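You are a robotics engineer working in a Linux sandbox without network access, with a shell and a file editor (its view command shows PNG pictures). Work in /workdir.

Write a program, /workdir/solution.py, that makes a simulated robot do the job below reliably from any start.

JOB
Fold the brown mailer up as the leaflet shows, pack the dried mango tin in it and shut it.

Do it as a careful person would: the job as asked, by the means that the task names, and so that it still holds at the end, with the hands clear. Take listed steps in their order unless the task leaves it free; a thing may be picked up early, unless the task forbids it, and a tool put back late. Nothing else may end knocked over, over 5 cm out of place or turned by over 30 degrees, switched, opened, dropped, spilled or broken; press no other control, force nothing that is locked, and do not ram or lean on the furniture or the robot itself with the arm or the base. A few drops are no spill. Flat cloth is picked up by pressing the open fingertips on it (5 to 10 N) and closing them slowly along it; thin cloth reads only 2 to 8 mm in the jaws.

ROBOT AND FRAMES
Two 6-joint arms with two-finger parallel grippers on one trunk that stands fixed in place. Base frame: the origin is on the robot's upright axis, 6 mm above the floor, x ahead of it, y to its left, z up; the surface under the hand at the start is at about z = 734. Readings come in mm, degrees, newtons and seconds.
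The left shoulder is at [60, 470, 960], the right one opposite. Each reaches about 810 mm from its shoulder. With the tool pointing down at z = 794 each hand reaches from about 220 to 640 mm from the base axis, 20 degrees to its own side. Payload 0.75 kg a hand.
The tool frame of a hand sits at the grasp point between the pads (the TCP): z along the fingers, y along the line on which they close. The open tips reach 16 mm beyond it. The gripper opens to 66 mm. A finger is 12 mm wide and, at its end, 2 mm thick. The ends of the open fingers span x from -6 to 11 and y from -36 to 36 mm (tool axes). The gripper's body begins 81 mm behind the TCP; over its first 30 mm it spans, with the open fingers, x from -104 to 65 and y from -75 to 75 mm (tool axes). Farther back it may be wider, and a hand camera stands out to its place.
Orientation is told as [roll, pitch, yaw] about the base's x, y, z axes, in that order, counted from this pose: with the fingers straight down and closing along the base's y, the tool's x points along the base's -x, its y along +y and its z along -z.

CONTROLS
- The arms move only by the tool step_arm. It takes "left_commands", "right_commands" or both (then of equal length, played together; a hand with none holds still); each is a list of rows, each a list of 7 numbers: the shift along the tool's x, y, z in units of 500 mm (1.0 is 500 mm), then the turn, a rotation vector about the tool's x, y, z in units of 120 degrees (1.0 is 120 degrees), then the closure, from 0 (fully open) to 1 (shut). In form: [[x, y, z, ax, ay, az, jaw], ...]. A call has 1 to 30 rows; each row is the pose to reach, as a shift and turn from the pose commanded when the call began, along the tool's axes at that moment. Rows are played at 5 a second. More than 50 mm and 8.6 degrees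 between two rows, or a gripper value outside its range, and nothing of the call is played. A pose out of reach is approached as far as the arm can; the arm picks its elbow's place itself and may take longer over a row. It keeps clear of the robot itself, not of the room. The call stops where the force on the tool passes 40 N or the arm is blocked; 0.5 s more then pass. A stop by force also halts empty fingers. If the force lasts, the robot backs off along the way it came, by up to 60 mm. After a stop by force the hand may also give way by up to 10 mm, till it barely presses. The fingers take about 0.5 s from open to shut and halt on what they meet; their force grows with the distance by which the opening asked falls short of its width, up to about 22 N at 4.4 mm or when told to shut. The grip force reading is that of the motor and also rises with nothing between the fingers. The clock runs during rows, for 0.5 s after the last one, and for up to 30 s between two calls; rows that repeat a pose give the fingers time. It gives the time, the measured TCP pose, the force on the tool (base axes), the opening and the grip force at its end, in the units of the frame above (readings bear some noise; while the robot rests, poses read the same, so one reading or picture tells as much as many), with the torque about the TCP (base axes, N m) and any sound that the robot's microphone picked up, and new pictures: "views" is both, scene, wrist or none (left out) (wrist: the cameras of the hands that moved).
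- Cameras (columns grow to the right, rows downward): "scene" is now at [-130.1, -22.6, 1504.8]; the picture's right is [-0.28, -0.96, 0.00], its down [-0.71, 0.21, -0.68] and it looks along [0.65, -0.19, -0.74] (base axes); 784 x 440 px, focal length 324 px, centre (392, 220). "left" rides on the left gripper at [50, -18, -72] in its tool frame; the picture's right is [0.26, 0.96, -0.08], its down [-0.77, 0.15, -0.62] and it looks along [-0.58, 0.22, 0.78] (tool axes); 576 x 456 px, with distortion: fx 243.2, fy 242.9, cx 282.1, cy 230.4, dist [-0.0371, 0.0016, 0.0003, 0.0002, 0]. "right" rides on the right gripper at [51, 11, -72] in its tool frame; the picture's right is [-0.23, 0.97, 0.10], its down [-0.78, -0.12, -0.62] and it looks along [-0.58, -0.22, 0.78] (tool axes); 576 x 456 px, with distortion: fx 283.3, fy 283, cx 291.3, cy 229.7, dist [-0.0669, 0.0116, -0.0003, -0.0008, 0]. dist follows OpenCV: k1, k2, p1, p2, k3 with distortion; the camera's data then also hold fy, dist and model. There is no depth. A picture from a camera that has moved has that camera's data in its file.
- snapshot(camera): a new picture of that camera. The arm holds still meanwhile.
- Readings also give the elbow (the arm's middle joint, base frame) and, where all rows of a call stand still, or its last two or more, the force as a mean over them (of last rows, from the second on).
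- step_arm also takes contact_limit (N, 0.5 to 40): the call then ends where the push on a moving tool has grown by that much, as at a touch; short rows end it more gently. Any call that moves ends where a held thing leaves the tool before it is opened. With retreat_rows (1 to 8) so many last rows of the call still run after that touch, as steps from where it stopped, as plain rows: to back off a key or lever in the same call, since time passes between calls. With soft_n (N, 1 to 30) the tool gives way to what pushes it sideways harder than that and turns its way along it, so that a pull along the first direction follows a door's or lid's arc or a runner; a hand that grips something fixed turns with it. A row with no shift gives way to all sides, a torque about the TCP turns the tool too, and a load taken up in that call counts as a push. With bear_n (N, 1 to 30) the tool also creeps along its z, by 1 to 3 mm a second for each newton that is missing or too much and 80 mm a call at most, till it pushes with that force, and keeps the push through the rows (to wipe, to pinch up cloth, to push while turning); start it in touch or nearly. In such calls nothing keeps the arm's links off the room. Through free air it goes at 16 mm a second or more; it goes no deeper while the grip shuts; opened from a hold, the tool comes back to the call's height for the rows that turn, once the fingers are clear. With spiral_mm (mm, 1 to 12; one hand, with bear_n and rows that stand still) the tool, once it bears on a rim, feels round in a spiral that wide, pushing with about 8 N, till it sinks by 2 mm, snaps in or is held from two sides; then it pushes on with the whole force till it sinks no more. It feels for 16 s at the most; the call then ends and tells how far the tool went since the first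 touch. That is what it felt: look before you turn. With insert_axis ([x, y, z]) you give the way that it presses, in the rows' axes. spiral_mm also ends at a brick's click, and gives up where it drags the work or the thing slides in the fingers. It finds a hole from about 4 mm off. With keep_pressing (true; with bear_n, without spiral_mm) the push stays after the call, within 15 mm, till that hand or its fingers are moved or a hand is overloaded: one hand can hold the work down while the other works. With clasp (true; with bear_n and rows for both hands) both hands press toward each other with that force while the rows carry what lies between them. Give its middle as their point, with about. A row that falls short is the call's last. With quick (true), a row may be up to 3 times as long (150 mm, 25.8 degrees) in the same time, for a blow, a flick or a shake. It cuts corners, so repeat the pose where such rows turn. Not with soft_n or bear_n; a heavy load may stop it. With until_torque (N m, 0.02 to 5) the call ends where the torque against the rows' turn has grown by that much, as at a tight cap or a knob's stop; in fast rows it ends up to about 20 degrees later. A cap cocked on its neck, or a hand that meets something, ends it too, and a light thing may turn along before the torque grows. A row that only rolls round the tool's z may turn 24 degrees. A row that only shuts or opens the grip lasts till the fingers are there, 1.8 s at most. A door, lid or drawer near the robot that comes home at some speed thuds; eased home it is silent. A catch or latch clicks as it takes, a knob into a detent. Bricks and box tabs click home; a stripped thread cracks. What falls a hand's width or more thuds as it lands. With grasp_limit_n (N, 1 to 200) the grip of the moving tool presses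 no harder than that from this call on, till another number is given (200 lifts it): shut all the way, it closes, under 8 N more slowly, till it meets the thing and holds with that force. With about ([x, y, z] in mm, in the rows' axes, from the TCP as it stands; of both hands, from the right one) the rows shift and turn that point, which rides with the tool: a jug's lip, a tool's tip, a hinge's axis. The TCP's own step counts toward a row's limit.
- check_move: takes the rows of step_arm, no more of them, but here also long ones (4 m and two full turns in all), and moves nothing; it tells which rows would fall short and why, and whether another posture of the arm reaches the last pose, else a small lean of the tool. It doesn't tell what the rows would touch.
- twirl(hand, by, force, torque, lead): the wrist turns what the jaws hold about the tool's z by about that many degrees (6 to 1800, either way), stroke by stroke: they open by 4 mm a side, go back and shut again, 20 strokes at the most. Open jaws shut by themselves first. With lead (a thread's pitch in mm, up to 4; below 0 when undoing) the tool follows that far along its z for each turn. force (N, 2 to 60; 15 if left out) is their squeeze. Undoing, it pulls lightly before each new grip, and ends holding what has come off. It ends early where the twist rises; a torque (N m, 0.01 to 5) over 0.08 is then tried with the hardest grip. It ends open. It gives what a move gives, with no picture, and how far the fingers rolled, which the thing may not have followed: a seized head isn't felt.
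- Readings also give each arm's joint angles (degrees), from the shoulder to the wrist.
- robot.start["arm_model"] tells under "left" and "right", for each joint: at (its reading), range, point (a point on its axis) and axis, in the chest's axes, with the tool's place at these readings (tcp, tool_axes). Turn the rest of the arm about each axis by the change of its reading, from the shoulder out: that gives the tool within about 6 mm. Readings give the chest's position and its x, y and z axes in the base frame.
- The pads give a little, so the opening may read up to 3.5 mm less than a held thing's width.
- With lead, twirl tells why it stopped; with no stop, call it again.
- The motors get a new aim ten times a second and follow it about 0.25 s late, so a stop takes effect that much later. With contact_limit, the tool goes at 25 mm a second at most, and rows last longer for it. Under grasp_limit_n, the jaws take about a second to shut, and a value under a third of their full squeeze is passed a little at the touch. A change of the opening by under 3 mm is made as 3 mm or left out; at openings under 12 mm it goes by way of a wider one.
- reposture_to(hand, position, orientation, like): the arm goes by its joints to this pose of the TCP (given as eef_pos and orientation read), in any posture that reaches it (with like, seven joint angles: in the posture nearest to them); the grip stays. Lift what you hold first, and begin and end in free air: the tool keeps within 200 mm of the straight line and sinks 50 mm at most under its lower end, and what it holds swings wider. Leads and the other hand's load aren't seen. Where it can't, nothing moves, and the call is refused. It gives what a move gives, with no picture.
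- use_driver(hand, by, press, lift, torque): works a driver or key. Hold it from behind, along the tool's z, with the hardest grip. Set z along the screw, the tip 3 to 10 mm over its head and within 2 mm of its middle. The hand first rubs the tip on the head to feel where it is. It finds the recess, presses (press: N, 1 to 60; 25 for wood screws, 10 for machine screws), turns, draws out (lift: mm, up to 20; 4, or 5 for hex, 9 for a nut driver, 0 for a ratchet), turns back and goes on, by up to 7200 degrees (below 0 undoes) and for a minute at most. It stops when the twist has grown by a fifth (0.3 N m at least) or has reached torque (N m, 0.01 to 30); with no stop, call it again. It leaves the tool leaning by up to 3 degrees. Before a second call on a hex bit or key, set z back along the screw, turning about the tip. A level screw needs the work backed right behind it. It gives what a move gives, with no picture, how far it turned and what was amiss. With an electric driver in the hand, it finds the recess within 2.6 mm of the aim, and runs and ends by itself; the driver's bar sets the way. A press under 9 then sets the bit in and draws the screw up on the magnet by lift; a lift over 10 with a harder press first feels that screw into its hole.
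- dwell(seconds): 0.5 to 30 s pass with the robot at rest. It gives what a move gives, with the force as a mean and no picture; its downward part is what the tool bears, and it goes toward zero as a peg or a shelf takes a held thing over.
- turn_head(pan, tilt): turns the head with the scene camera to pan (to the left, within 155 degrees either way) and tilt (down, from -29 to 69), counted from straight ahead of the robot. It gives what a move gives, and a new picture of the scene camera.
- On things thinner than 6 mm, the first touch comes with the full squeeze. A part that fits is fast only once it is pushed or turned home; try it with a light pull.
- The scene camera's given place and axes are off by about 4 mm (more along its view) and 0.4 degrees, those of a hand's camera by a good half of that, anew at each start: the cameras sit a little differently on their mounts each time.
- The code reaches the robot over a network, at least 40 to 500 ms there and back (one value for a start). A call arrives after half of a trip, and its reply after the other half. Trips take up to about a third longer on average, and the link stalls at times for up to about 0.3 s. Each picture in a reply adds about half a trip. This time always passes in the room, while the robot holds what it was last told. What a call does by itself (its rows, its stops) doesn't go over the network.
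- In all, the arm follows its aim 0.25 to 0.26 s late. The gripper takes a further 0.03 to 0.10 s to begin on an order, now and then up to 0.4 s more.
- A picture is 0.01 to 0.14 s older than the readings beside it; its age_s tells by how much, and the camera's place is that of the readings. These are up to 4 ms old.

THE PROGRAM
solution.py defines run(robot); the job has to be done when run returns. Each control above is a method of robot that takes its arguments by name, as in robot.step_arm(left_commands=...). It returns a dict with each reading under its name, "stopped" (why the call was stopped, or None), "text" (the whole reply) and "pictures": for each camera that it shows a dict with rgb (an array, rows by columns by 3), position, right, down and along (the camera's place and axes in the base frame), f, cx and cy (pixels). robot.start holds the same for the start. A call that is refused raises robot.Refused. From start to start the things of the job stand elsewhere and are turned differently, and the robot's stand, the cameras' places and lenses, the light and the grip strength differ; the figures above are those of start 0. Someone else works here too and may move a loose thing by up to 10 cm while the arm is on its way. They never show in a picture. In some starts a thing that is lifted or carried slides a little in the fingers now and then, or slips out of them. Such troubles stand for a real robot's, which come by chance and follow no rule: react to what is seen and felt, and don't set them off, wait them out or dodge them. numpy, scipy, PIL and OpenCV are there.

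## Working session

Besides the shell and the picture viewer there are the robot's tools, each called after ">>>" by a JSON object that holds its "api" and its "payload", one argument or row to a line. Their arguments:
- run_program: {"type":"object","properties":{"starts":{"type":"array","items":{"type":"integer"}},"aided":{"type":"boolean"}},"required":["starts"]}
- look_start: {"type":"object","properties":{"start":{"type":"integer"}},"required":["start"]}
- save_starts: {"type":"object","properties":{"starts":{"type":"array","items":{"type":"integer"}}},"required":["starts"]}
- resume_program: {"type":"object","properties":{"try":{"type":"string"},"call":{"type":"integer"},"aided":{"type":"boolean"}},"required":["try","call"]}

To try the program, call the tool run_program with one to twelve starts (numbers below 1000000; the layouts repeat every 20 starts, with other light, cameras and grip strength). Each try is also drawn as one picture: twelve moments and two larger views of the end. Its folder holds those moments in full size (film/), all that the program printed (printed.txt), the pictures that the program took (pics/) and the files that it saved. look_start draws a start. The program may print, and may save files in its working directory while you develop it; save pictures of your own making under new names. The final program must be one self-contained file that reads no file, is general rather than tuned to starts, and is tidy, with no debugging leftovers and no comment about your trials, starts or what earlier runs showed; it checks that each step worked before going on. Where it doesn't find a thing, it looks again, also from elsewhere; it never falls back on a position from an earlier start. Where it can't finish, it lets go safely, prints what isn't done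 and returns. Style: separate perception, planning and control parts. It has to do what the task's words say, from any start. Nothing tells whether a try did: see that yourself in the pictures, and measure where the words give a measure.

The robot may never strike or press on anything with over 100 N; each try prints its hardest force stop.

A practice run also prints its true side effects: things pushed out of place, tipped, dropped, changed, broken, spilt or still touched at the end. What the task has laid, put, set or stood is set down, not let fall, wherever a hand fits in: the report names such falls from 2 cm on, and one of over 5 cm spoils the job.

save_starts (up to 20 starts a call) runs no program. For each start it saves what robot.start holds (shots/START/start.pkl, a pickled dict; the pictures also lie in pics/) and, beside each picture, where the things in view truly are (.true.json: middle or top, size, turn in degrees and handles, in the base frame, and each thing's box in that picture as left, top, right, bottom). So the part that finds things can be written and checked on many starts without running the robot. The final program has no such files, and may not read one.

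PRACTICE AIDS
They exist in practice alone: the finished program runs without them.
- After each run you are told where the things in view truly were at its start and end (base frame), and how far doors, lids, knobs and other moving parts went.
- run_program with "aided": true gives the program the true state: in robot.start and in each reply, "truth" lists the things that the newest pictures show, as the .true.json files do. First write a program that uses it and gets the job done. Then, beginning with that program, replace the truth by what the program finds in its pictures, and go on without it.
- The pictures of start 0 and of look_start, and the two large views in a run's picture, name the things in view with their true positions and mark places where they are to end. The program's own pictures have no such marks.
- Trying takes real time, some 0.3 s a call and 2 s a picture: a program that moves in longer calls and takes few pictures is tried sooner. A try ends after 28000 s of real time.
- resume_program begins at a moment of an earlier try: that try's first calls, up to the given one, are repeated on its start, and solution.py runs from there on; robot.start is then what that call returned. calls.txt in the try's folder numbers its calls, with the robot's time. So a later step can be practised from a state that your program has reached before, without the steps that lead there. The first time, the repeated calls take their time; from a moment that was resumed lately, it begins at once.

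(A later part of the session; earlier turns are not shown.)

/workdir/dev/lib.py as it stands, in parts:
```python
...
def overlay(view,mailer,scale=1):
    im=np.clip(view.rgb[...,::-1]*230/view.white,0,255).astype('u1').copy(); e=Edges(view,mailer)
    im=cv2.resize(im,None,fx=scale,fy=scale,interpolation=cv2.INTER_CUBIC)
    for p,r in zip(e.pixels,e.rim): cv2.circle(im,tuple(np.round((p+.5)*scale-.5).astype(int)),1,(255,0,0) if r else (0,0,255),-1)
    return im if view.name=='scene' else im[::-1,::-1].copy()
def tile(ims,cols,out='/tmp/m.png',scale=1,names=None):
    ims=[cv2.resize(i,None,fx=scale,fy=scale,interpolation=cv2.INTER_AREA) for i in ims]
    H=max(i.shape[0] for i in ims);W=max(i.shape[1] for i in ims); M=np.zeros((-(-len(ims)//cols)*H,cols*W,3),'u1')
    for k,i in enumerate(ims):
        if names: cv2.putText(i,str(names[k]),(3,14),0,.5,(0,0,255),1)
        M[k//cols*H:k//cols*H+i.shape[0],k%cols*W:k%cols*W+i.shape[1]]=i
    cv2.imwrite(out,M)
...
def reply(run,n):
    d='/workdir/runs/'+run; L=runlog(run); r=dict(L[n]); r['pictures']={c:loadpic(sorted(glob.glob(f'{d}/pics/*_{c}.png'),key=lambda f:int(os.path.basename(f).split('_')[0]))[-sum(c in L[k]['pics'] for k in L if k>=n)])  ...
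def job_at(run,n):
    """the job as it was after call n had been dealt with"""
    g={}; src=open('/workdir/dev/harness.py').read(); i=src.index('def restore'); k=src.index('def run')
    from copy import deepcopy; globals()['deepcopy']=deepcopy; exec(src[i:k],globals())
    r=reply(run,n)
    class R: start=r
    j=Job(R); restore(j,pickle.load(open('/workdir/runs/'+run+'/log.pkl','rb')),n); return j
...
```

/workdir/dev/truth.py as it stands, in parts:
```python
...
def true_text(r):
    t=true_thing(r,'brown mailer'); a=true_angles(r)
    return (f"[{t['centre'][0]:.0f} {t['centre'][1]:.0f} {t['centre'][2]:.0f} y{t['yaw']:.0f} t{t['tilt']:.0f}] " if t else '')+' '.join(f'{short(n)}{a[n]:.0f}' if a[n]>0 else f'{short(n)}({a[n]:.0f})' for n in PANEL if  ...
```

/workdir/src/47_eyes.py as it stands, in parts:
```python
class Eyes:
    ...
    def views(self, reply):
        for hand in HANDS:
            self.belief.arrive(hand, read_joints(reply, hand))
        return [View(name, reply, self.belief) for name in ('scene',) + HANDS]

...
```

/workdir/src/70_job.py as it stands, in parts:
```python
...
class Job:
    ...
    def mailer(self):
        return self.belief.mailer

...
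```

```bash
cd /workdir && cat src/70_job.py
```

```text
# ======================================================================================
# The job
# ======================================================================================
class Job:
    def __init__(self, robot):
        self.robot, self.belief = robot, Belief()
        self.arms, self.eyes, self.plan = Arms(robot, self.belief), Eyes(self.belief), Planner(self.belief)

    @property
    def mailer(self):
        return self.belief.mailer

    def look(self):
        return self.eyes.track(self.arms.pictures())

    def hand_at(self, direction):
        """The hand on the side to which this direction of the mailer points."""
        return 'left' if (self.mailer.axes @ direction)[1] > 0 else 'right'

    def travel(self, goals):
        routes = {}
        for hand, goal in goals.items():
            other = OTHER[hand]
            obstacles = [body(other, goals.get(other, self.arms.aim(other))), self.plan.tin_points(), self.mailer.surface()]
            poses = self.plan.route(hand, self.arms.aim(hand), goal, np.vstack(obstacles))
            routes[hand] = [(self.arms.joints(hand, pose), pose.gap) for pose in poses]
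        self.arms.swing(routes)

    def follow(self, paths, **options):
        """Move along paths that are given in the mailer's frame."""
        mailer = self.mailer
        self.arms.move({hand: [in_world(pose, mailer) for pose in path] for hand, path in paths.items()}, **options)

    def approach(self, poses):
        before = self.mailer
        self.travel({hand: in_world(pose, before) for hand, pose in poses.items()})
        self.look()
        if norm((self.mailer.state - before.state)[:4] * [1, 1, 0, 3]) > 20:
            raise Setback('the mailer has been moved')

    def touch_down(self, poses):
        self.approach({hand: shifted(pose, HOVER * Z) for hand, pose in poses.items()})
        self.arms.land({hand: in_world(pose, self.mailer) for hand, pose in poses.items()})
        self.follow({hand: [pose._replace(push=pose.push / 2), pose] for hand, pose in poses.items()})

    def lift_off(self, hands, height=HOVER):
        self.arms.move({hand: [shifted(self.arms.aim(hand), rise * Z) for rise in (2, height)] for hand in hands})

    def stand_back(self, focus):
        self.travel({hand: watch_pose(hand, self.mailer.world(focus) * [1, .7, 1]) for hand in HANDS})
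        return self.look()

    def survey(self):
        for hand in HANDS:
            find_fingers(View(hand, self.robot.start, self.belief), self.belief, self.robot.start)
        self.travel({hand: rest_pose(hand) for hand in HANDS})
        self.robot.turn_head(pan=0, tilt=52)
        self.eyes.survey(self.arms.pictures())
        self.crosswise = self.plan.station(self.mailer, (0, 180), (0, 65, 0), crosswise_trials)
        walled = self.mailer.bent({'front': 88, 'back': 88, 'lid': -25, 'tuck': 60})
        self.lengthwise = self.plan.station(walled, (-90,), (0, 0, 0), lengthwise_trials)

    def locate_tin(self, reply):
        self.belief.tin = None
        self.belief.tin = find_tin(self.eyes.views(reply), self.belief.x[2], self.belief.site.free)
        if self.belief.tin is None:
            raise Setback('the tin is not to be seen')

    def pick_tin(self, hand, flip, lean):
        place = self.belief.tin
        self.travel({hand: shifted(tin_grip(hand, place + flip * Z, self.belief.x[2], lean), 50 * Z)})
        for _ in range(3):
            self.locate_tin(self.arms.pictures())
            miss = self.belief.tin - place
            miss[2] = wrap(miss[2], 180)
            if norm(miss) > 30:
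                raise Setback('the tin has been moved')
            self.belief.tin = place = place + miss
            grip = tin_grip(hand, place + flip * Z, self.belief.x[2], lean)
            self.arms.move({hand: [shifted(grip, 40 * Z)]})
            if norm(miss) < 4:
                break
        self.arms.move({hand: [grip]}, stride=8)
        if self.arms.actual(hand).p[2] > grip.p[2] + 8:
            raise Setback('a finger came down on the tin')
        self.arms.move({hand: [grip._replace(gap=0)]}, pause=2)
        if not 50 < self.arms.actual(hand).gap < 60:
            raise Setback('the tin is not in the fingers')

    def park_tin(self):
        trials = [(hand, in_world(pose, state)) for state, poses in ((self.crosswise, crosswise_trials), (self.lengthwise, lengthwise_trials))
                  for hand, pose in poses(state)]
        place = self.plan.parking([self.mailer, self.crosswise, self.lengthwise], trials, self.lengthwise.state[[0, 1, 3]])
        if place is None:
            return
        _, hand, flip, lean = self.plan.tin_grips([self.belief.tin, place])
        self.pick_tin(hand, flip, lean)
        down = tin_grip(hand, place + flip * Z, self.belief.x[2], lean)._replace(gap=0)
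        self.arms.move({hand: [shifted(self.arms.aim(hand), 16 * Z)]})
        self.arms.move({hand: [shifted(down, 16 * Z)]}, stride=20)
        self.arms.move({hand: [down._replace(push=-6 * Z)]}, stride=6)
        self.arms.move({hand: [down._replace(gap=OPEN)]}, pause=2)
        self.belief.tin = place
        self.arms.move({hand: [shifted(self.arms.aim(hand), 50 * Z)]}, stride=12)

    def drag_blank(self):
        goal = self.crosswise
        for _ in range(8):
            miss = self.mailer.world(BLANK_MIDDLE) - goal.world(BLANK_MIDDLE)
            if norm(miss / [15, 30, 999]) < 1 and abs(wrap(self.mailer.yaw - goal.yaw)) < 6:
                return
            spots, states = self.plan.drag(goal)
            own = self.mailer.unplaced()
            self.touch_down({hand: Pose(spot, self.mailer.axes.T @ drag_pose(hand, own, spot).R, 0, -12 * Z)
                             for hand, spot in spots.items()})
            self.arms.move(drag_paths(spots, [self.mailer.placed(*state.origin[:2], state.yaw) for state in states]), stride=15)
            self.belief.reset([0, 1, 3], states[-1].state[[0, 1, 3]], [8, 8, 4])
            self.lift_off(spots)
            self.stand_back(BLANK_MIDDLE)

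    def work(self, hand, path, holder, **options):
        self.follow({hand: path, OTHER[hand]: braced(holder, path)}, **options)

    def prise(self, name, point, normal, angle, spots):
        """With the other hand holding the blank down, bend a flat flap so that it stays off the table."""
        hand = self.hand_at(normal)
        for attempt, (lean, force) in enumerate(((18, 8), (14, 9), (22, 8), (54, 7))):
            slide, lift, leave = prise_paths(hand, name, point, normal, angle, lean, force)
            holder = self.plan.holder(OTHER[hand], spots, [self.mailer], slide + lift[-1:])
            self.touch_down({hand: slide[0]} if attempt else {hand: slide[0], OTHER[hand]: holder})
            for path, stride in ((slide[1:], 3), (lift, 10), (leave, 25)):
                self.work(hand, path, holder, stride=stride)
            self.belief.expect({name: 10}, 8)
            self.belief.loosen(2, 1)
            self.look()
            if self.mailer[name] > 5:
                return holder
        raise Setback('the flap does not come off the table')

    def lift_lid(self):
        self.prise('back', (0, 266.3), Y, 44, [(0, 10)])
        self.lift_off(HANDS)

    def crease_tuck(self):
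        flat = self.mailer.bent({'back': 0, 'lid': 0})
        hinge = Hinge(flat, 'tuck', 0)
        hand = self.hand_at(Y)
        fold = fold_path(hand, hinge, 33, 25, 125, gap=40)
        holder = self.plan.holder(OTHER[hand], [(0, 165)], [flat.bent({'tuck': 125})], fold[::2])
        self.approach({hand: spatula(hand, Y, hinge.at(65, 15)), OTHER[hand]: shifted(holder, 50 * Z)})
        self.follow({hand: [spatula(hand, Y, hinge.at(radius, 0) + 7 * Z) for radius in (60, 32)]}, stride=12)
        self.follow({OTHER[hand]: [shifted(holder, 0), holder]}, stride=10)
        self.work(hand, fold, holder, stride=4)
        self.work(hand, [spatula(hand, Y, hinge.at(33, 80, 2)), spatula(hand, Y, hinge.at(70, 25))], holder)
        self.lift_off([OTHER[hand]], 50)
        self.belief.expect({'tuck': 62}, 40)
        self.belief.expect({'back': 10, 'lid': 0}, 6)
        self.belief.loosen(3, 1.5)
        self.stand_back(BLANK_MIDDLE)

    def lift_front(self):
        side = -int(np.sign(self.mailer.axes[0, 0]))
        holder = self.prise(('front ear', side), (131 * side, -97.3), np.array([.45 * side, -.89, 0]), 35, [(70 * side, -5)])
        hand = self.hand_at(-Y)
        self.work(hand, corner_path(hand, side), holder, stride=4, twist=4)
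        self.lift_off([OTHER[hand]])
        self.belief.expect({'front': 15, ('front ear', side): 0}, 10)
        self.belief.loosen(5, 2)
        self.look()

    def raise_walls(self, lasts=(150, 150)):
        hinges = [Hinge(FLAT, name, 24) for name in ('front', 'back')]
        (front, back), (a, b) = hinges, [self.hand_at(hinge.out) for hinge in hinges]
        if self.mailer['back'] < 40:
            path = [spatula(a, -Y, front.at(radius, 0) + 3 * Z) for radius in (68, 46)] + fold_path(a, front, 45, 12, 26, gap=OPEN)
            path += fold_path(a, front, 41, 45, 130, gap=40) + overfold_path(a, front, EARS_TOUCH)[:1]
            holder = self.plan.holder(b, [(24, 18)], [self.mailer.bent({'front': angle}) for angle in (90, 140)], path[::2])
            self.travel({a: in_world(shifted(path[0], 12 * Z), self.mailer)})
            self.touch_down({b: holder})
            self.work(a, path, holder, stride=3.5)
            self.belief.expect({'front': EARS_TOUCH}, 3)
            self.lift_off([b])
            path = chain_path(b, self.mailer, range(10, 65, 9))
            self.travel({b: in_world(shifted(path[0], HOVER * Z), self.mailer)})
            self.follow({b: path}, stride=10)
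            self.belief.expect({'front': 141, 'back': 98, 'lid': 10}, 4.5)
            self.belief.expect({('front ear', side): -12 for side in (-1, 1)}, 4.5)
            self.belief.loosen(8, 3)
            self.look()
            self.follow({b: fold_path(b, back, WALL_RADIUS, 100, EARS_TOUCH)}, stride=3.5)
        else:
            self.approach({hand: spatula(hand, hinge.out, hinge.at(110, 15), AJAR) for hand, hinge in zip((a, b), hinges)})
            self.follow({hand: fold_path(hand, hinge, WALL_RADIUS, 60, EARS_TOUCH) for hand, hinge in zip((a, b), hinges)}, stride=3.5)
        self.follow({hand: overfold_path(hand, hinge, last) for hand, hinge, last in zip((a, b), hinges, lasts)}, stride=2, pause=8)
        self.follow({hand: [spatula(hand, hinge.out, hinge.at(radius, angle, 3), AJAR) for radius, angle in ((37, 125), (37, 90), (60, 35), (110, 20))]
                     for hand, hinge in zip((a, b), hinges)})
        self.belief.expect({'front': 84, 'back': 84, 'lid': -12, 'tuck': 55}, 15)
        self.belief.expect({(ear, side): -10 for ear in ('front ear', 'back ear') for side in (-1, 1)}, 14)
        self.belief.loosen(5, 2)
        self.stand_back(0 * X)

    def pinch_front(self, hand, lean):
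        self.approach({hand: shifted(wall_pinch(hand, self.mailer, lean), 45 * Z)._replace(gap=40)})
        pinch = wall_pinch(hand, self.mailer, lean)
        self.follow({hand: [pinch._replace(gap=40), pinch]}, stride=10, pause=2)
        if not .5 < self.arms.actual(hand).gap < 6:
            raise Setback('the front wall is not in the fingers')
        return pinch

    def place_tray(self, goal):
        """Slide and turn the mailer by its front wall."""
        def grips(hand, lean):
            pinch, start = wall_pinch(hand, self.mailer, lean), self.mailer
            return [in_world(pinch, start.placed(*(start.origin + (goal.origin - start.origin) * share)[:2],
                                                 start.yaw + wrap(goal.yaw - start.yaw) * share))
                    for share in np.linspace(0, 1, 7)]

        hand, lean = min(product(HANDS, (10, 0, 20, -10)), key=lambda way: self.plan.effort(way[0], grips(*way)))
        self.pinch_front(hand, lean)
        path = grips(hand, lean)
        self.arms.move({hand: path + [path[-1]._replace(gap=40)]}, stride=10, twist=4)
        self.lift_off([hand], 45)
        self.belief.reset([0, 1, 3], goal.state[[0, 1, 3]], [8, 8, 4])
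        self.stand_back(0 * X)

    def fold_ear(self, ear, last=162):
        hand = self.hand_at(ear[1] * X)
        path = ear_path(hand, self.mailer, ear, last)
        holder = self.plan.holder(OTHER[hand], [(-25 * ear[1], -10)], [self.mailer], path[-3:])
        self.travel({hand: in_world(path[0], self.mailer)})
        self.touch_down({OTHER[hand]: holder})
        self.work(hand, ear_path(hand, self.mailer, ear, last)[:-1], holder, stride=5)
        self.work(hand, ear_path(hand, self.mailer, ear, last)[-1:], holder, stride=10)
        self.lift_off([OTHER[hand]], 60)
        self.belief.expect({ear: 55}, 32)
        self.belief.expect({name: self.mailer[name] for name in ('front', 'back')}, 4)
        self.belief.loosen(3, 1.5)
        self.look()

    def loosen_side(self, side):
        hand = self.hand_at(side * X)
        path = loosen_path(hand, side)
        self.travel({hand: in_world(shifted(path[0], 10 * Z), self.mailer)})
        pinch = self.pinch_front(OTHER[hand], 10)
        self.follow({OTHER[hand]: [tilted(pinch, side)], hand: path[:1]}, stride=8)
        self.follow({hand: path[1:2]}, stride=10)
        self.follow({OTHER[hand]: [pinch, pinch._replace(push=-HOLD * Z)], hand: path[1:3]}, stride=8)
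        self.work(hand, path[3:], pinch._replace(push=-HOLD * Z), stride=6)
        self.follow({OTHER[hand]: [pinch, pinch._replace(gap=40)]})
        self.lift_off([OTHER[hand]], 45)
        self.belief.expect({('outer', side): 15, ('top', side): 8, ('inner', side): 8}, 8)
        self.belief.expect({name: self.mailer[name] for name in ('front', 'back')}, 4)
        self.belief.loosen(4, 2)

    def fold_side(self, side):
        hand = self.hand_at(side * X)
        other = OTHER[hand]
        stand, roll, squeeze, sink = side_paths(hand, side)
        second = self.mailer['inner', -side] > 70
        hold = clamp_path if second else squaring_path
        self.approach({hand: shifted(stand[0], 10 * Z), other: hold(other, self.mailer, -side)[0]})
        path = hold(other, self.mailer, -side)
        self.follow({other: path}, stride=8 if second else 4)
        self.work(hand, stand, path[-1], stride=7)
        self.work(hand, roll, path[-1], stride=4, twist=3)
        if second:
            self.follow({other: path[::-1] + [shifted(path[0], -50 * side * X)]}, stride=12)
        self.follow({hand: squeeze}, stride=4, twist=3, pause=2)
        if not 7 < self.arms.actual(hand).gap < 11:
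            raise Setback('the side wall does not close round its ears')
        self.follow({hand: sink[:1]}, pause=15)
        self.follow({hand: sink[1:]}, twist=.7, pause=5)
        self.follow({hand: seat_path(hand, side)}, stride=10, pause=12)
        self.lift_off(HANDS, 40)
        self.belief.expect({(name, side): 90 for name in ('outer', 'top', 'inner')}, 3)
        self.belief.expect({'front': 90, 'back': 90}, 3)
        self.belief.loosen(4, 2)
        self.look()

    def fold_wing(self, side, last=160):
        hand = self.hand_at(side * X)
        landing, holder = prop_path(OTHER[hand], -side)
        self.travel({hand: in_world(shifted(wing_path(hand, self.mailer, side, last)[0][0], 15 * side * X), self.mailer)})
        self.touch_down({OTHER[hand]: landing})
        self.follow({OTHER[hand]: [holder]}, twist=3)
        self.belief.expect({'lid': min(self.mailer['lid'], -20)}, 4.5)
        self.look()
        sweep, leave = wing_path(hand, self.mailer, side, last)
        for pose in sweep: self.work(hand, [pose], holder, stride=5)
        self.work(hand, leave, holder, stride=12)
        self.follow({OTHER[hand]: [landing]}, twist=4)
        self.lift_off([OTHER[hand]], 65)
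        self.belief.expect({('wing', side): 55}, 32)
        self.belief.expect({'lid': -17}, 8)
        self.belief.loosen(3, 1.5)
        self.look()


def crosswise_trials(mailer):
    back = 'left' if mailer.axes[1, 1] > 0 else 'right'
    return [(back, spatula(back, Y, np.array([0, v, 2]))) for v in (278, 20)] + [
        (OTHER[back], spatula(OTHER[back], -Y, np.array([0, v, 2]))) for v in (-122, -20)] + [
        (OTHER[back], Pose(np.array([0, 160, 4]), attitude(OTHER[back], -mailer.yaw, 40)))]


def lengthwise_trials(mailer):
    return [(hand, spatula(hand, -SIDE[hand] * X, np.array([-SIDE[hand] * u, v, z]), gap, lean=lean, back=back))
            for hand in HANDS for u, v, z, gap, lean, back in (
                (214, 0, 2, OPEN, 54, 0), (125, -70, 15, 0, 45, 0), (55, 40, 15, 0, 50, 0), (90, -15, 20, 0, 0, 15))]


def drag_paths(spots, states):
    """Each hand presses on its spot, pulls along against the table's friction and keeps the blank taut."""
    paths, middle = {}, np.mean(list(spots.values()), 0)
    for hand, spot in spots.items():
        paths[hand] = [drag_pose(hand, b, spot)._replace(
            push=4 * unit(b.world(spot) - a.world(spot)) + b.axes @ unit(spot - middle) * 1.5 - 12 * Z)
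            for a, b in zip(states, states[1:])]
    return paths
```

```bash
cd /workdir && cat src/45_find.py src/47_eyes.py; cat dev/harness.py dev/truth.py
```

```text
# ======================================================================================
# Perception: finding things from scratch
# ======================================================================================
TABLE_HEIGHT = 740
CELL = 5
MAP_X, MAP_Y = np.arange(50, 1100, CELL), np.arange(-750, 800, CELL)
TIN = np.array([120, 56, 34.])
TIN_BOX = np.array([[[-.5, -.5, 0], [.5, .5, 1]]]) * TIN
LEAFLET = np.array([[(0, -210, -50), (195, 210, 130)], [(45, -210, 130), (150, 210, 270)]], float)
FINGER_EDGES = np.array([[(-13.6, 2.3, -25), (-4.85, 0, 0)], [(-4.85, 0, 0), (4.85, 0, 0)],
                         [(4.85, 2.5, 0), (9.9, 13.3, -25)]])


def grown(mask, radius):
    return cv2.dilate(np.uint8(mask), cv2.getStructuringElement(cv2.MORPH_ELLIPSE, (2 * radius + 1,) * 2)) > 0


def map_points(height):
    return grid(MAP_X, MAP_Y, [height]).reshape(len(MAP_X), len(MAP_Y), 3)


def from_above(view, height):
    """The picture's log colours on the map of the table, and which cells it shows."""
    points = map_points(height)
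    return sample(view.logs, view.project(points)), view.sees(points.reshape(-1, 3)).reshape(points.shape[:2])


def find_fingers(view, belief, reply):
    """Learn where the camera sits on its hand from the outline of the open fingers."""
    hand, shares = view.name, np.linspace(.15, .85, 8)[:, None]
    edges = FINGER_EDGES + Y * reply[hand + '_width'] / 2
    edges = np.vstack([edges, edges * [1, -1, 1]])
    local = (edges[:, :1] + (edges[:, 1:] - edges[:, :1]) * shares).reshape(-1, 3)
    R = tool_axes(reply[hand + '_orientation'])
    points = reply[hand + '_eef_pos'] + (local + TIP) @ R.T
    view.correct(np.zeros(6))
    along = view.project(points + .01 * np.repeat(edges[:, 1] - edges[:, 0], 8, 0) @ R.T) - view.project(points)
    normals = unit(along)[:, ::-1] * [1, -1] * np.sign(local[:, 1:2])
    shift = np.zeros(3)
    for step, blur in ((2, 2.), (.5, 1.), (.15, 1.)):
        trials = shift + grid(*[np.arange(-4, 5) * step] * 3)
        rise = dot(sample(slopes(view.lightness, blur), view.project(points - (trials @ R.T)[:, None])), normals)
        scores = np.tanh(rise * 5 * blur).mean(1) - .002 * dot(trials, trials) / 2.5 ** 2
        shift = trials[scores.argmax()]
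    if scores.max() > .3:
        H = np.zeros((3, len(belief.x)))
        H[:, belief.part[hand, 'mount']] = R.T @ view.matrix[:3, belief.part[hand, 'mount']]
        belief.absorb(H, np.eye(3) / .5 ** 2, (shift - H @ belief.x) / .5 ** 2)
    return scores.max() > .3


def redder_than_table(view, height, margin):
    """A map that is 1 where the picture is clearly redder than the table, -1 on the table, 0 if unknown."""
    logs, seen = from_above(view, height)
    seen &= logs[..., 1] < max(view.logs[..., 1].max() - .05, np.median(logs[seen, 1]) + .1)
    redness = logs[..., 0] - logs[..., 1]
    ahead = seen & (norm(map_points(0) - [420, 0, 0], axis=-1) < 350)
    return np.clip((redness - np.percentile(redness[ahead], 25)) / margin - 1, -1, 1) * seen


def match_shape(scores, yaws, template):
    """The x, y and yaw at which a template, a function of points in its own frame, best fits a map."""
    window, best = grid(*[np.arange(-60, 61) * CELL] * 2, [0]).reshape(121, 121, 3), (-np.inf,)
    for yaw in yaws:
        fits = cv2.matchTemplate(np.float32(np.pad(scores, 60)), np.float32(template(window @ about(Z, yaw))),
                                 cv2.TM_CCORR)
        row, column = np.unravel_index(fits.argmax(), fits.shape)
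        best = max(best, (fits.max(), MAP_X[row], MAP_Y[column], yaw))
    return np.array(best[1:], float)


def find_blank(view, height):
    def template(points):
        shape = panel_at(points) < 255
        inner, outer = shape & grown(~shape, 5), ~shape & grown(shape, 5)
        return shape / shape.sum() + inner / inner.sum() - 2 * outer / outer.sum()

    return match_shape(redder_than_table(view, height, .08), range(-180, 180, 3), template)


def find_leaflet(view, height, table, blank, yaw):
    """The middle of the leaflet's lower edge, and the direction in which it leans back."""
    def template(points):
        back, aside = points[..., 0], abs(points[..., 1])
        sheet = (back > 0) & (aside < LEAFLET[0, 1, 1])
        return sheet * (.3 + (back < 50)) - (~sheet & (abs(back) < 50) & (aside < 270))

    scores = np.where(blank, -1, redder_than_table(view, height, .05)) * table
    return match_shape(scores, yaw + np.arange(-24, 25, 2), template)


def on_table(place, height, points):
    """Where points of a thing lie that stands at place: x, y, yaw."""
    return points @ np.swapaxes(about(Z, place[..., 2]), -1, -2) + (place * [1, 1, 0] + Z * height)[..., None, :]


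def tin_corners(place, height):
    return on_table(place, height, grid([-.5, .5], [-.5, .5], [0, 1]) * TIN)


def tin_scores(view, places, height, orange, blur):
    """How well a tin at each place fits: a fall in redness round its outline, and orange on its sides."""
    feet = np.vstack([grid(np.linspace(-48, 48, 7), [-28, 28], [0]), grid([-60, 60], np.linspace(-18, 18, 4), [0])])
    outward = np.trunc(feet / TIN * 2)
    feet, outward = on_table(places, height, feet), on_table(places * Z, 0, outward)
    facing = np.maximum(dot(unit(view.eye - feet), outward), 0)
    rim = feet + Z * TIN[2] * (facing == 0)[..., None]
    pixels = view.project(rim)
    normals = unit(view.project(rim + np.cross(Z, outward)) - pixels)[..., ::-1] * [-1, 1]
    outline = view.edge_strength(pixels, normals, np.array(True), blur, contrast=2)
    sides = sum(sample(orange, view.project(feet + Z * z)) for z in (8, 24)) / 2
    label = sample(orange, view.project(on_table(places, height, grid([-40, 0, 40], [-12, 12], [TIN[2]]))))
    return outline.mean(1) + .3 * dot(sides, facing) / (facing.sum(1) + .5) - .6 * label.mean(1)


def orange_spots(view, height, allowed):
    """How orange each pixel is, and the places over allowed cells of the map that are most so."""
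    rgb, cells = view.rgb / view.white, map_points(height + TIN[2] / 2)[allowed]
    orange = 1.5 * rgb[..., 0] - .5 * rgb[..., 1] - 1.7 * rgb[..., 2]
    pixels, spots = view.project(cells), []
    strength = sample(cv2.GaussianBlur(orange, (0, 0), 1), pixels[:, None])[:, 0] * view.inside(pixels)
    top = max(strength.max(), .15)
    while len(spots) < 3 and strength.max() > max(.05, .3 * top):
        spots.append(cells[strength.argmax()] * [1, 1, 0])
        strength[norm((cells - spots[-1])[:, :2], axis=1) < 130] = 0
    return np.clip(orange / top, 0, 1), spots


def find_tin(views, height, allowed):
    """x, y and yaw of the tin, or None."""
    oranges, spots = zip(*(orange_spots(view, height, allowed) for view in views))

    def best_near(place, step, count):
        trials = place + grid(*[np.arange(-count, count + 1) * step] * 3) * [1, 1, 1.3]
        middle, total, weight = place * [1, 1, 0] + Z * height, np.zeros(len(trials)), .1
        for view, orange in zip(views, oranges):
            pixel = norm(middle - view.eye) / view.data['f']
            share = view.sees(tin_corners(place, height)).mean() * 3 / max(pixel, 1)
            if share:
                total += share * tin_scores(view, trials, height, orange, max(1., round(.6 * step / pixel)))
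                weight += share
        return total.max() / weight, tuple(trials[total.argmax()])

    found = [best_near(np.array(best_near(spot, 9, 7)[1]), 2.5, 4) for spot in sum(spots, [])]
    score, place = best_near(np.array(max(found)[1]), .7, 4) if found else (0, None)
    return np.array(place) if score > .4 else None


def table_top(votes):
    """The turned rectangle of the map that holds the most votes, its far long side left open, and its yaw."""
    cells, best = map_points(0)[::2, ::2].reshape(-1, 3), (-np.inf,)
    for yaw in np.arange(-90, 90, 1.5):
        bins = np.int32((cells @ about(Z, yaw))[:, :2] / 10 + 150.5)
        table = np.bincount(bins @ [300, 1], votes[::2, ::2].ravel(), 300 * 300).reshape(300, 300)
        sums = np.cumsum(np.cumsum(table, 0), 1)
        sums = sums[50:] - sums[:-50]
        totals = sums - np.minimum.accumulate(sums, 1)
        front, left = np.unravel_index(totals.argmax(), totals.shape)
        best = max(best, (totals.max(), yaw, front + 1, sums[front, :left + 1].argmin() + 1, left + 1))
    _, yaw, front, right, left = best
    bins = map_points(0) @ about(Z, yaw) / 10 + 150.5
    return (bins[..., 0] >= front) & (bins[..., 1] >= right) & (bins[..., 1] < left), yaw


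class Site:
    """Where the table top is, and where the leaflet stands on it."""

    def __init__(self, views, mailer):
        height = mailer.origin[2]
        blank = panel_at(mailer.local(map_points(height))) < 255
        votes = sum(self.table_votes(view, height, blank) * (1 if view.name == 'scene' else .3) for view in views)
        near = norm(map_points(0) - [250, 0, 0], axis=-1) < 650
        table, yaw = table_top((np.where(blank, 0, votes) - .02) * near)
        self.leaflet = find_leaflet(next(view for view in views if view.name == 'scene'), height, table, blank, yaw)
        inner, outer = (cv2.distanceTransform(np.uint8(part), cv2.DIST_L2, 5) for part in (table, ~table))
        self.depth = np.clip(inner - outer, -200, 200) * CELL
        self.free = table & near & (self.from_leaflet(map_points(0), 0) > 20) & (MAP_X[:, None] < 700)

    @staticmethod
    def table_votes(view, height, blank):
        """1 where the map has the tint of the table round the blank, -1 where not, 0 in glare or hidden."""
        logs, seen = from_above(view, height)
        logs = cv2.GaussianBlur(logs, (0, 0), 1)
        tint, ring = logs[..., ::2] - logs[..., 1:2], seen & grown(blank, 16) & ~grown(blank, 3)
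        if ring.sum() < 200:
            return 0
        ring &= tint[..., 0] < np.percentile(tint[ring, 0], 60)
        unlike = norm((tint - np.median(tint[ring], 0)) / [.09, .12], axis=-1)
        light = logs[..., 1] - np.median(logs[ring, 1])
        votes = np.clip(3 - 3 * np.maximum(unlike, -light / .6), -1, 1)
        return np.where(light > .05, np.maximum(votes, 0), votes) * seen

    def inland(self, points):
        """How far points lie inside the table's edge."""
        cells = (points[..., 1::-1] - [MAP_Y[0], MAP_X[0]]) / CELL
        return sample(self.depth, cells.reshape(-1, 1, 2)).reshape(points.shape[:-1])

    def from_leaflet(self, points, height):
        return box_distance((points - np.r_[self.leaflet[:2], height]) @ about(Z, self.leaflet[2]), LEAFLET)


class Eyes:
    """Keeps the belief up to date from the pictures of all three cameras."""

    def __init__(self, belief):
        self.belief = belief

    def views(self, reply):
        for hand in HANDS:
            self.belief.arrive(hand, read_joints(reply, hand))
        return [View(name, reply, self.belief) for name in ('scene',) + HANDS]

    def survey(self, reply):
        """Find the flat blank, the table, the leaflet and the tin with nothing known before."""
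        belief, views = self.belief, self.views(reply)
        x, y, yaw = find_blank(views[0], TABLE_HEIGHT)
        creases = np.zeros(N_MAILER - 4)
        belief.reset(belief.part['mailer'], np.r_[x, y, TABLE_HEIGHT, yaw, creases], np.r_[12, 10, 14, 3, creases + .3])
        for chosen in (views[:1], views):
            fit = Fit(belief, chosen)
            fit.refine()
            if fit.quality < .45:
                raise Setback('the flat mailer is not to be seen')
            fit.commit()
        belief.site = Site(views, belief.mailer)
        belief.tin = find_tin(views, belief.x[2], belief.site.free)

    def track(self, reply):
        """Find the mailer again, near where it was or else farther off, and measure the creases in doubt."""
        belief, views = self.belief, self.views(reply)
        fit = Fit(belief, views)
        fit.refine()
        for reach, yaw, step in ((30, 12, 3), (120, 42, 6)):
            if fit.quality > .6:
                break
            belief.loosen(reach / 2, yaw / 2)
            other = Fit(belief, views)
            other.slide(np.arange(-reach, reach + 1, step), np.arange(-yaw, yaw + 1, step / 2), step * .6, views)
            other.refine((.6, .35, .2, .1, 0, 0))
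            fit = other
        if fit.quality < .45:
            raise Setback('the mailer is not where it should be')
        if fit.vague:
            fit.measure_creases()
        fit.commit()
        return fit


# ---------------- development harness (not part of the final program)
import pickle,os,sys,traceback,time
from copy import deepcopy
class Tap:
    verbose=False
    def __init__(s,robot,n=0): s._r=robot; s.start=robot.start; s.Refused=robot.Refused; s.n=n; s.log={}; s.keep(robot.start); s.job=None
    def keep(s,r): s.last=r; s.log[s.n]={**{k:v for k,v in r.items() if k not in('pictures','arm_model')},'v2':1,'pics':list(r.get('pictures') or [])}
    def snap(s):
        j=s.job
        if j:
            b=dict(j.belief.__dict__); b['P']=b['P'].copy(); b['x']=b['x'].copy(); b['last_tip']=dict(b['last_tip']); b['site']=b['site'] and b['site'].__dict__
            s.log[s.n]['state']=(b,{h:deepcopy(d.__dict__) for h,d in j.arms.drives.items()},{k:(('M',v.state) if isinstance(v,Mailer) else ('V',deepcopy(v))) for k,v in j.__dict__.items() if k not in('robot','belief','arms','eyes','plan') and not callable(v)})
    def __getattr__(s,name):
        def f(**k):
            s.snap(); quiet=k.get('views')
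            if Tap.verbose==2 and name=='step_arm' and not quiet: k['views']='scene'
            r=getattr(s._r,name)(**k); s.n+=1; s.keep(r); s.log[s.n]['call']=(name,k)
            for l in r['text'].split('\n'):
                if any(w in l for w in('sound','heard','leant','out of reach','stopped','click')): print('   !',s.n,l[:170])
            if Tap.verbose and name=='step_arm' and not quiet:
                j=s.job; m=j.mailer
                def one(h):
                    p,R=j.belief.true_pose(h,read_joints(r,h)); w=r[h+'_width']; I=lambda v:','.join(str(int(round(x))) for x in v)
                    e=(p-j.belief.true_pose(h,s.aims[h])[0])@m.axes if h in s.__dict__.get('aims',{}) else 0*p
                    return f"{h[0]}({I(m.local(p+SIDE[h]*R[:,1]*w/2))})e({I(e)})w{w:.0f} F({I(np.array(r[h+'_wrist_force'])@m.axes)})"
                note(*[one(h) for h in HANDS if h+'_commands' in k ])
            return r
        return f
TAP=None
_rows=Drive.rows
def _rw(self,steps):
    if TAP and len(steps): TAP.__dict__.setdefault('aims',{})[self.hand]=steps[-1][0]
    return _rows(self,steps)
Drive.rows=_rw
def note(*a):
    print(f"#{TAP.n} {TAP.last['time']:.0f}s",*a,'|',true_text(TAP.last))
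def belief_text(m): return f"[{m.origin[0]:.0f} {m.origin[1]:.0f} {m.origin[2]+1.5:.0f} y{wrap(m.yaw):.0f}] "+' '.join(f'{short(n)}{m[n]:.0f}' if m[n]>0 else f'{short(n)}({m[n]:.0f})' for n in list(PANEL)[1:] if abs(m[n])>2)
_track=Eyes.track
def _tr(self,*a,**k):
    try: f=_track(self,*a,**k)
    except Setback as e: note('LOOK FAILED',e); raise
    note(f'look q{f.quality:.2f}',belief_text(self.belief.mailer)); return f
Eyes.track=_tr
def restore(j,log,n):
    b,_,o=log[n]['state']; d=log[n-(0 if 'v2' in log[n] else 1)]['state'][1]; j.belief.__dict__.update(deepcopy(b))
    if b['site']: j.belief.site=Site.__new__(Site); j.belief.site.__dict__.update(b['site'])
    for h in HANDS:
        j.arms.drives[h].__dict__.update(d[h])
        if log[n]['stopped'] and 'v2' not in log[n]: j.arms.drives[h].anchor(log[n])
    for k,(t,v) in o.items(): setattr(j,k,Mailer(v) if t=='M' else v)
def run(robot):
    global TAP
    np.set_printoptions(suppress=True,precision=1,linewidth=200)
    TAP=Tap(robot,RESUME[1] if RESUME else 0)
    try:
        j=TAP.job=Job(TAP)
        if RESUME: restore(j,pickle.load(open(f'/workdir/runs/{RESUME[0]}/log.pkl','rb')),RESUME[1])
        main(j)
    except Exception: print(''.join(l+'\n' for l in traceback.format_exc().split('\n')[4:] if '^^' not in l))
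    TAP.snap(); pickle.dump(TAP.log,open('log.pkl','wb')); print(' '*2500)
TRUE_NAME={'front wall':'front','back wall':'back','lid':'lid','tuck flap':'tuck'}
for _s,_n in((-1,'left'),(1,'right')):
    TRUE_NAME.update({f'{_n} {a}':(b,_s) for a,b in(('front ear','front ear'),('back ear','back ear'),('lid wing','wing'),('outer wall','outer'),('wall top','top'),('inner wall','inner'))})
def short(n): return n[:2] if isinstance(n,str) else {'front ear':'fe','back ear':'be'}.get(n[0],n[0][0])+'-+'[n[1]>0]
def true_thing(r,name):
    for t in r.get('truth') or []:
        if t['name']==name: return t
def true_angles(r): return {TRUE_NAME[t['name'][13:]]:t['now'] for t in r.get('truth') or [] if 'now' in t and t['name'][13:] in TRUE_NAME}
def true_pose(r):
    t=true_thing(r,'brown mailer')
    return t and np.array([*t['centre'][:2],t['centre'][2]-1.5,t['yaw']])
def true_text(r):
    t=true_thing(r,'brown mailer'); a=true_angles(r)
    return (f"[{t['centre'][0]:.0f} {t['centre'][1]:.0f} {t['centre'][2]:.0f} y{t['yaw']:.0f} t{t['tilt']:.0f}] " if t else '')+' '.join(f'{short(n)}{a[n]:.0f}' if a[n]>0 else f'{short(n)}({a[n]:.0f})' for n in PANEL if n in a and abs(a[n])>2)
```

```bash
cd /workdir && cat dev/lib.py dev/crop.py dev/last.sh dev/sub.py dev/tr.py; ls runs/064_start0 runs/064_start0/pics | tail -30; nproc; free -g
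```

```text
# loads the sources for offline work
import glob,pickle,json,sys,os,time
for _f in sorted(glob.glob('/workdir/src/*.py')): exec(compile(open(_f).read(),_f,'exec'))
np.set_printoptions(suppress=True,precision=2,linewidth=200)
exec(open('/workdir/dev/truth.py').read())
def overlay(view,mailer,scale=1):
    im=np.clip(view.rgb[...,::-1]*230/view.white,0,255).astype('u1').copy(); e=Edges(view,mailer)
    im=cv2.resize(im,None,fx=scale,fy=scale,interpolation=cv2.INTER_CUBIC)
    for p,r in zip(e.pixels,e.rim): cv2.circle(im,tuple(np.round((p+.5)*scale-.5).astype(int)),1,(255,0,0) if r else (0,0,255),-1)
    return im if view.name=='scene' else im[::-1,::-1].copy()
def tile(ims,cols,out='/tmp/m.png',scale=1,names=None):
    ims=[cv2.resize(i,None,fx=scale,fy=scale,interpolation=cv2.INTER_AREA) for i in ims]
    H=max(i.shape[0] for i in ims);W=max(i.shape[1] for i in ims); M=np.zeros((-(-len(ims)//cols)*H,cols*W,3),'u1')
    for k,i in enumerate(ims):
        if names: cv2.putText(i,str(names[k]),(3,14),0,.5,(0,0,255),1)
        M[k//cols*H:k//cols*H+i.shape[0],k%cols*W:k%cols*W+i.shape[1]]=i
    cv2.imwrite(out,M)
def shot(i):
    s=pickle.load(open(f'/workdir/shots/{i}/start.pkl','rb')); t=json.load(open(f'/workdir/shots/{i}/pics/000_scene.true.json'))
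    s['truth']=t if isinstance(t,list) else t['things']; return s
def loadpic(f):
    p=json.load(open(f[:-4]+'.json')); p={k:(np.array(v) if isinstance(v,list) else v) for k,v in p.items()}
    p['rgb']=cv2.imread(f)[...,::-1].copy(); return p
@lru_cache(4)
def runlog(run): return pickle.load(open('/workdir/runs/'+run+'/log.pkl','rb'))
def reply(run,n):
    d='/workdir/runs/'+run; L=runlog(run); r=dict(L[n]); r['pictures']={c:loadpic(sorted(glob.glob(f'{d}/pics/*_{c}.png'),key=lambda f:int(os.path.basename(f).split('_')[0]))[-sum(c in L[k]['pics'] for k in L if k>=n)]) for c in r['pics']}; return r
def job_at(run,n):
    """the job as it was after call n had been dealt with"""
    g={}; src=open('/workdir/dev/harness.py').read(); i=src.index('def restore'); k=src.index('def run')
    from copy import deepcopy; globals()['deepcopy']=deepcopy; exec(src[i:k],globals())
    r=reply(run,n)
    class R: start=r
    j=Job(R); restore(j,pickle.load(open('/workdir/runs/'+run+'/log.pkl','rb')),n); return j
exec(open('/workdir/dev/truth.py').read())
def clearance(hand,pose,mailer,skip=()):
    """nearest card to fingers and to body; pose in the mailer's frame"""
    own=mailer.unplaced(); k=np.r_[FACE_PANEL,EDGE_PANEL]; pts=own.locate(k,np.vstack([FACE_POINT,EDGE_POINT]))
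    keep=~np.isin(k,[PANEL[n] for n in skip])&(pts[:,2]>6); k=k[keep]; q=(pts[keep]-pose.p)@pose.R; B=hand_boxes(hand,round(pose.gap)); out=''
    for name,b in (('fing',B[:8]),('body',B[8:])):
        d=box_distance(q,b); i=d.argmin(); out+=f' {name} {d[i]:.0f} {short(list(PANEL)[k[i]])}'
    return out
# crop.py run cam half n n n ... : crops round the fingertips (or mailer for scene)
exec(open('/workdir/dev/lib.py').read())
run,cam,half=sys.argv[1],sys.argv[2],int(sys.argv[3]); ims=[]
for n in sys.argv[4:]:
    r=reply(run,int(n)); v=View(cam,r,Belief()); im=r['pictures'][cam]['rgb'][...,::-1].copy()
    if cam=='scene': c=v.project(r['state'][0]['x'][:3]+40*Z+about(Z,r['state'][0]['x'][3])@[0,40,0])
    else: ch=Chain(cam,read_joints(r,cam)); c=v.project(ch.tip+ch.R[:,1]*SIDE[cam]*r[cam+'_width']/2)
    im=cv2.getRectSubPix(im,(2*half,int(1.5*half)),tuple(map(float,c.round()+.5))); im=cv2.resize(im,(380,285),interpolation=cv2.INTER_CUBIC)
    ims.append(im if cam=='scene' else im[::-1,::-1].copy())
tile(ims,4,names=sys.argv[4:])
#!/bin/bash
d=$(ls -d /workdir/runs/* | tail -${1:-1} | head -1); echo $d; grep -v '^ *$' $d/printed.txt | cut -c1-${2:-200}
def sub(f,a,b):
    f='/workdir/src/'+[x for x in __import__('os').listdir('/workdir/src') if x.startswith(str(f))][0]
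    s=open(f).read(); assert s.count(a)==1,(f,a,s.count(a)); open(f,'w').write(s.replace(a,b,1))
def redef(f,head,new):
    """replace the def/class that starts with head (incl. its indentation)"""
    import re
    f='/workdir/src/'+[x for x in __import__('os').listdir('/workdir/src') if x.startswith(str(f))][0]
    L=open(f).read().split('\n'); I=[i for i,l in enumerate(L) if l.startswith(head)]; assert len(I)==1,(head,I); i=I[0]
    ind=len(head)-len(head.lstrip()); j=i+1
    while j<len(L) and (not L[j].strip() or len(L[j])-len(L[j].lstrip())>ind): j+=1
    while not L[j-1].strip(): j-=1
    if not new:
        while j<len(L) and not L[j].strip(): j+=1
    open(f,'w').write('\n'.join(L[:i]+(new.strip('\n').split('\n') if new else [])+L[j:]))
# tr.py run hand a b : lower/outer fingertip in the mailer's frame, per call
exec(open('/workdir/dev/lib.py').read())
run,h=sys.argv[1],sys.argv[2]; L=runlog(run)
for n in range(int(sys.argv[3]),int(sys.argv[4])+1):
    r=L[n]; B=Belief(); B.x=r['state'][0]['x']; m=B.mailer; p,R=B.true_pose(h,read_joints(r,h)); d=r['state'][1][h]; pa,Ra=B.true_pose(h,d['q'])
    print(n,len(r.get('call',(0,{}))[1].get(h+'_commands',[])),'tip',m.local(p+SIDE[h]*R[:,1]*r[h+'_width']/2).round(1),'aim',m.local(pa+SIDE[h]*Ra[:,1]*d['gap']/2).round(1),'F',(np.array(r[h+'_wrist_force'])@m.axes).round(),'q5 %.0f'%read_joints(r,h)[4],true_text(r))
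284_left.json
284_left.png
284_right.json
284_right.png
284_scene.json
284_scene.png
287_left.json
287_left.png
287_right.json
287_right.png
287_scene.json
287_scene.png
291_left.json
291_left.png
291_right.json
291_right.png
291_scene.json
291_scene.png
309_left.json
309_left.png
309_right.json
309_right.png
309_scene.json
309_scene.png
311_left.json
311_left.png
311_right.json
311_right.png
311_scene.json
311_scene.png
2
               total        used        free      shared  buff/cache   available
Mem:               3           0           3           0           0           3
Swap:              0           0           0
```

```bash
cd /workdir && python3 - <<'E'
exec(open('/workdir/dev/lib.py').read())
j=job_at('064_start0',257); r=reply('064_start0',257)
print(true_text(r)); print([ (t['name'],t.get('centre'),t.get('yaw')) for t in r['truth'] if 'now' not in t])
vs=j.eyes.views(r)
tile([overlay(v,j.mailer) for v in vs],2)
print(j.mailer.state)
print([t for t in r['truth'] if 'tin' in t['name']])
E
ls start0/pics; cat runs/064_start0/calls.txt | tail -5
```

```text
[381 12 735 y-87 t0] fr90 ba89 li(-14) tu50 w-87 o-90 t-93 i-86 w+91 o+90 t+93 i+86
[('brown mailer', [381.0, 12.0, 735.0], -87.0), ('dried mango tin', [504.0, -368.0, 751.0], -156.0), ('brown mailer inside', None, -87.0)]
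[375.95   9.45 734.48 -86.83  89.65  89.37 -14.16  49.    86.22  88.96  87.75  89.3   91.76  94.67  88.44  85.77  90.36  89.35  87.96  91.31]
[{'name': 'dried mango tin', 'centre': [504.0, -368.0, 751.0], 'size': [120.0, 56.0, 34.0], 'yaw': -156.0, 'tilt': 0, 'foot_top_z': [734.0, 768.0]}]
000_left.json
000_left.png
000_right.json
000_right.png
000_scene.json
000_scene.png
253 660.8 s step_arm
254 663.2 s step_arm
255 664.3 s step_arm
256 668.6 s step_arm
257 669.6 s step_arm
```

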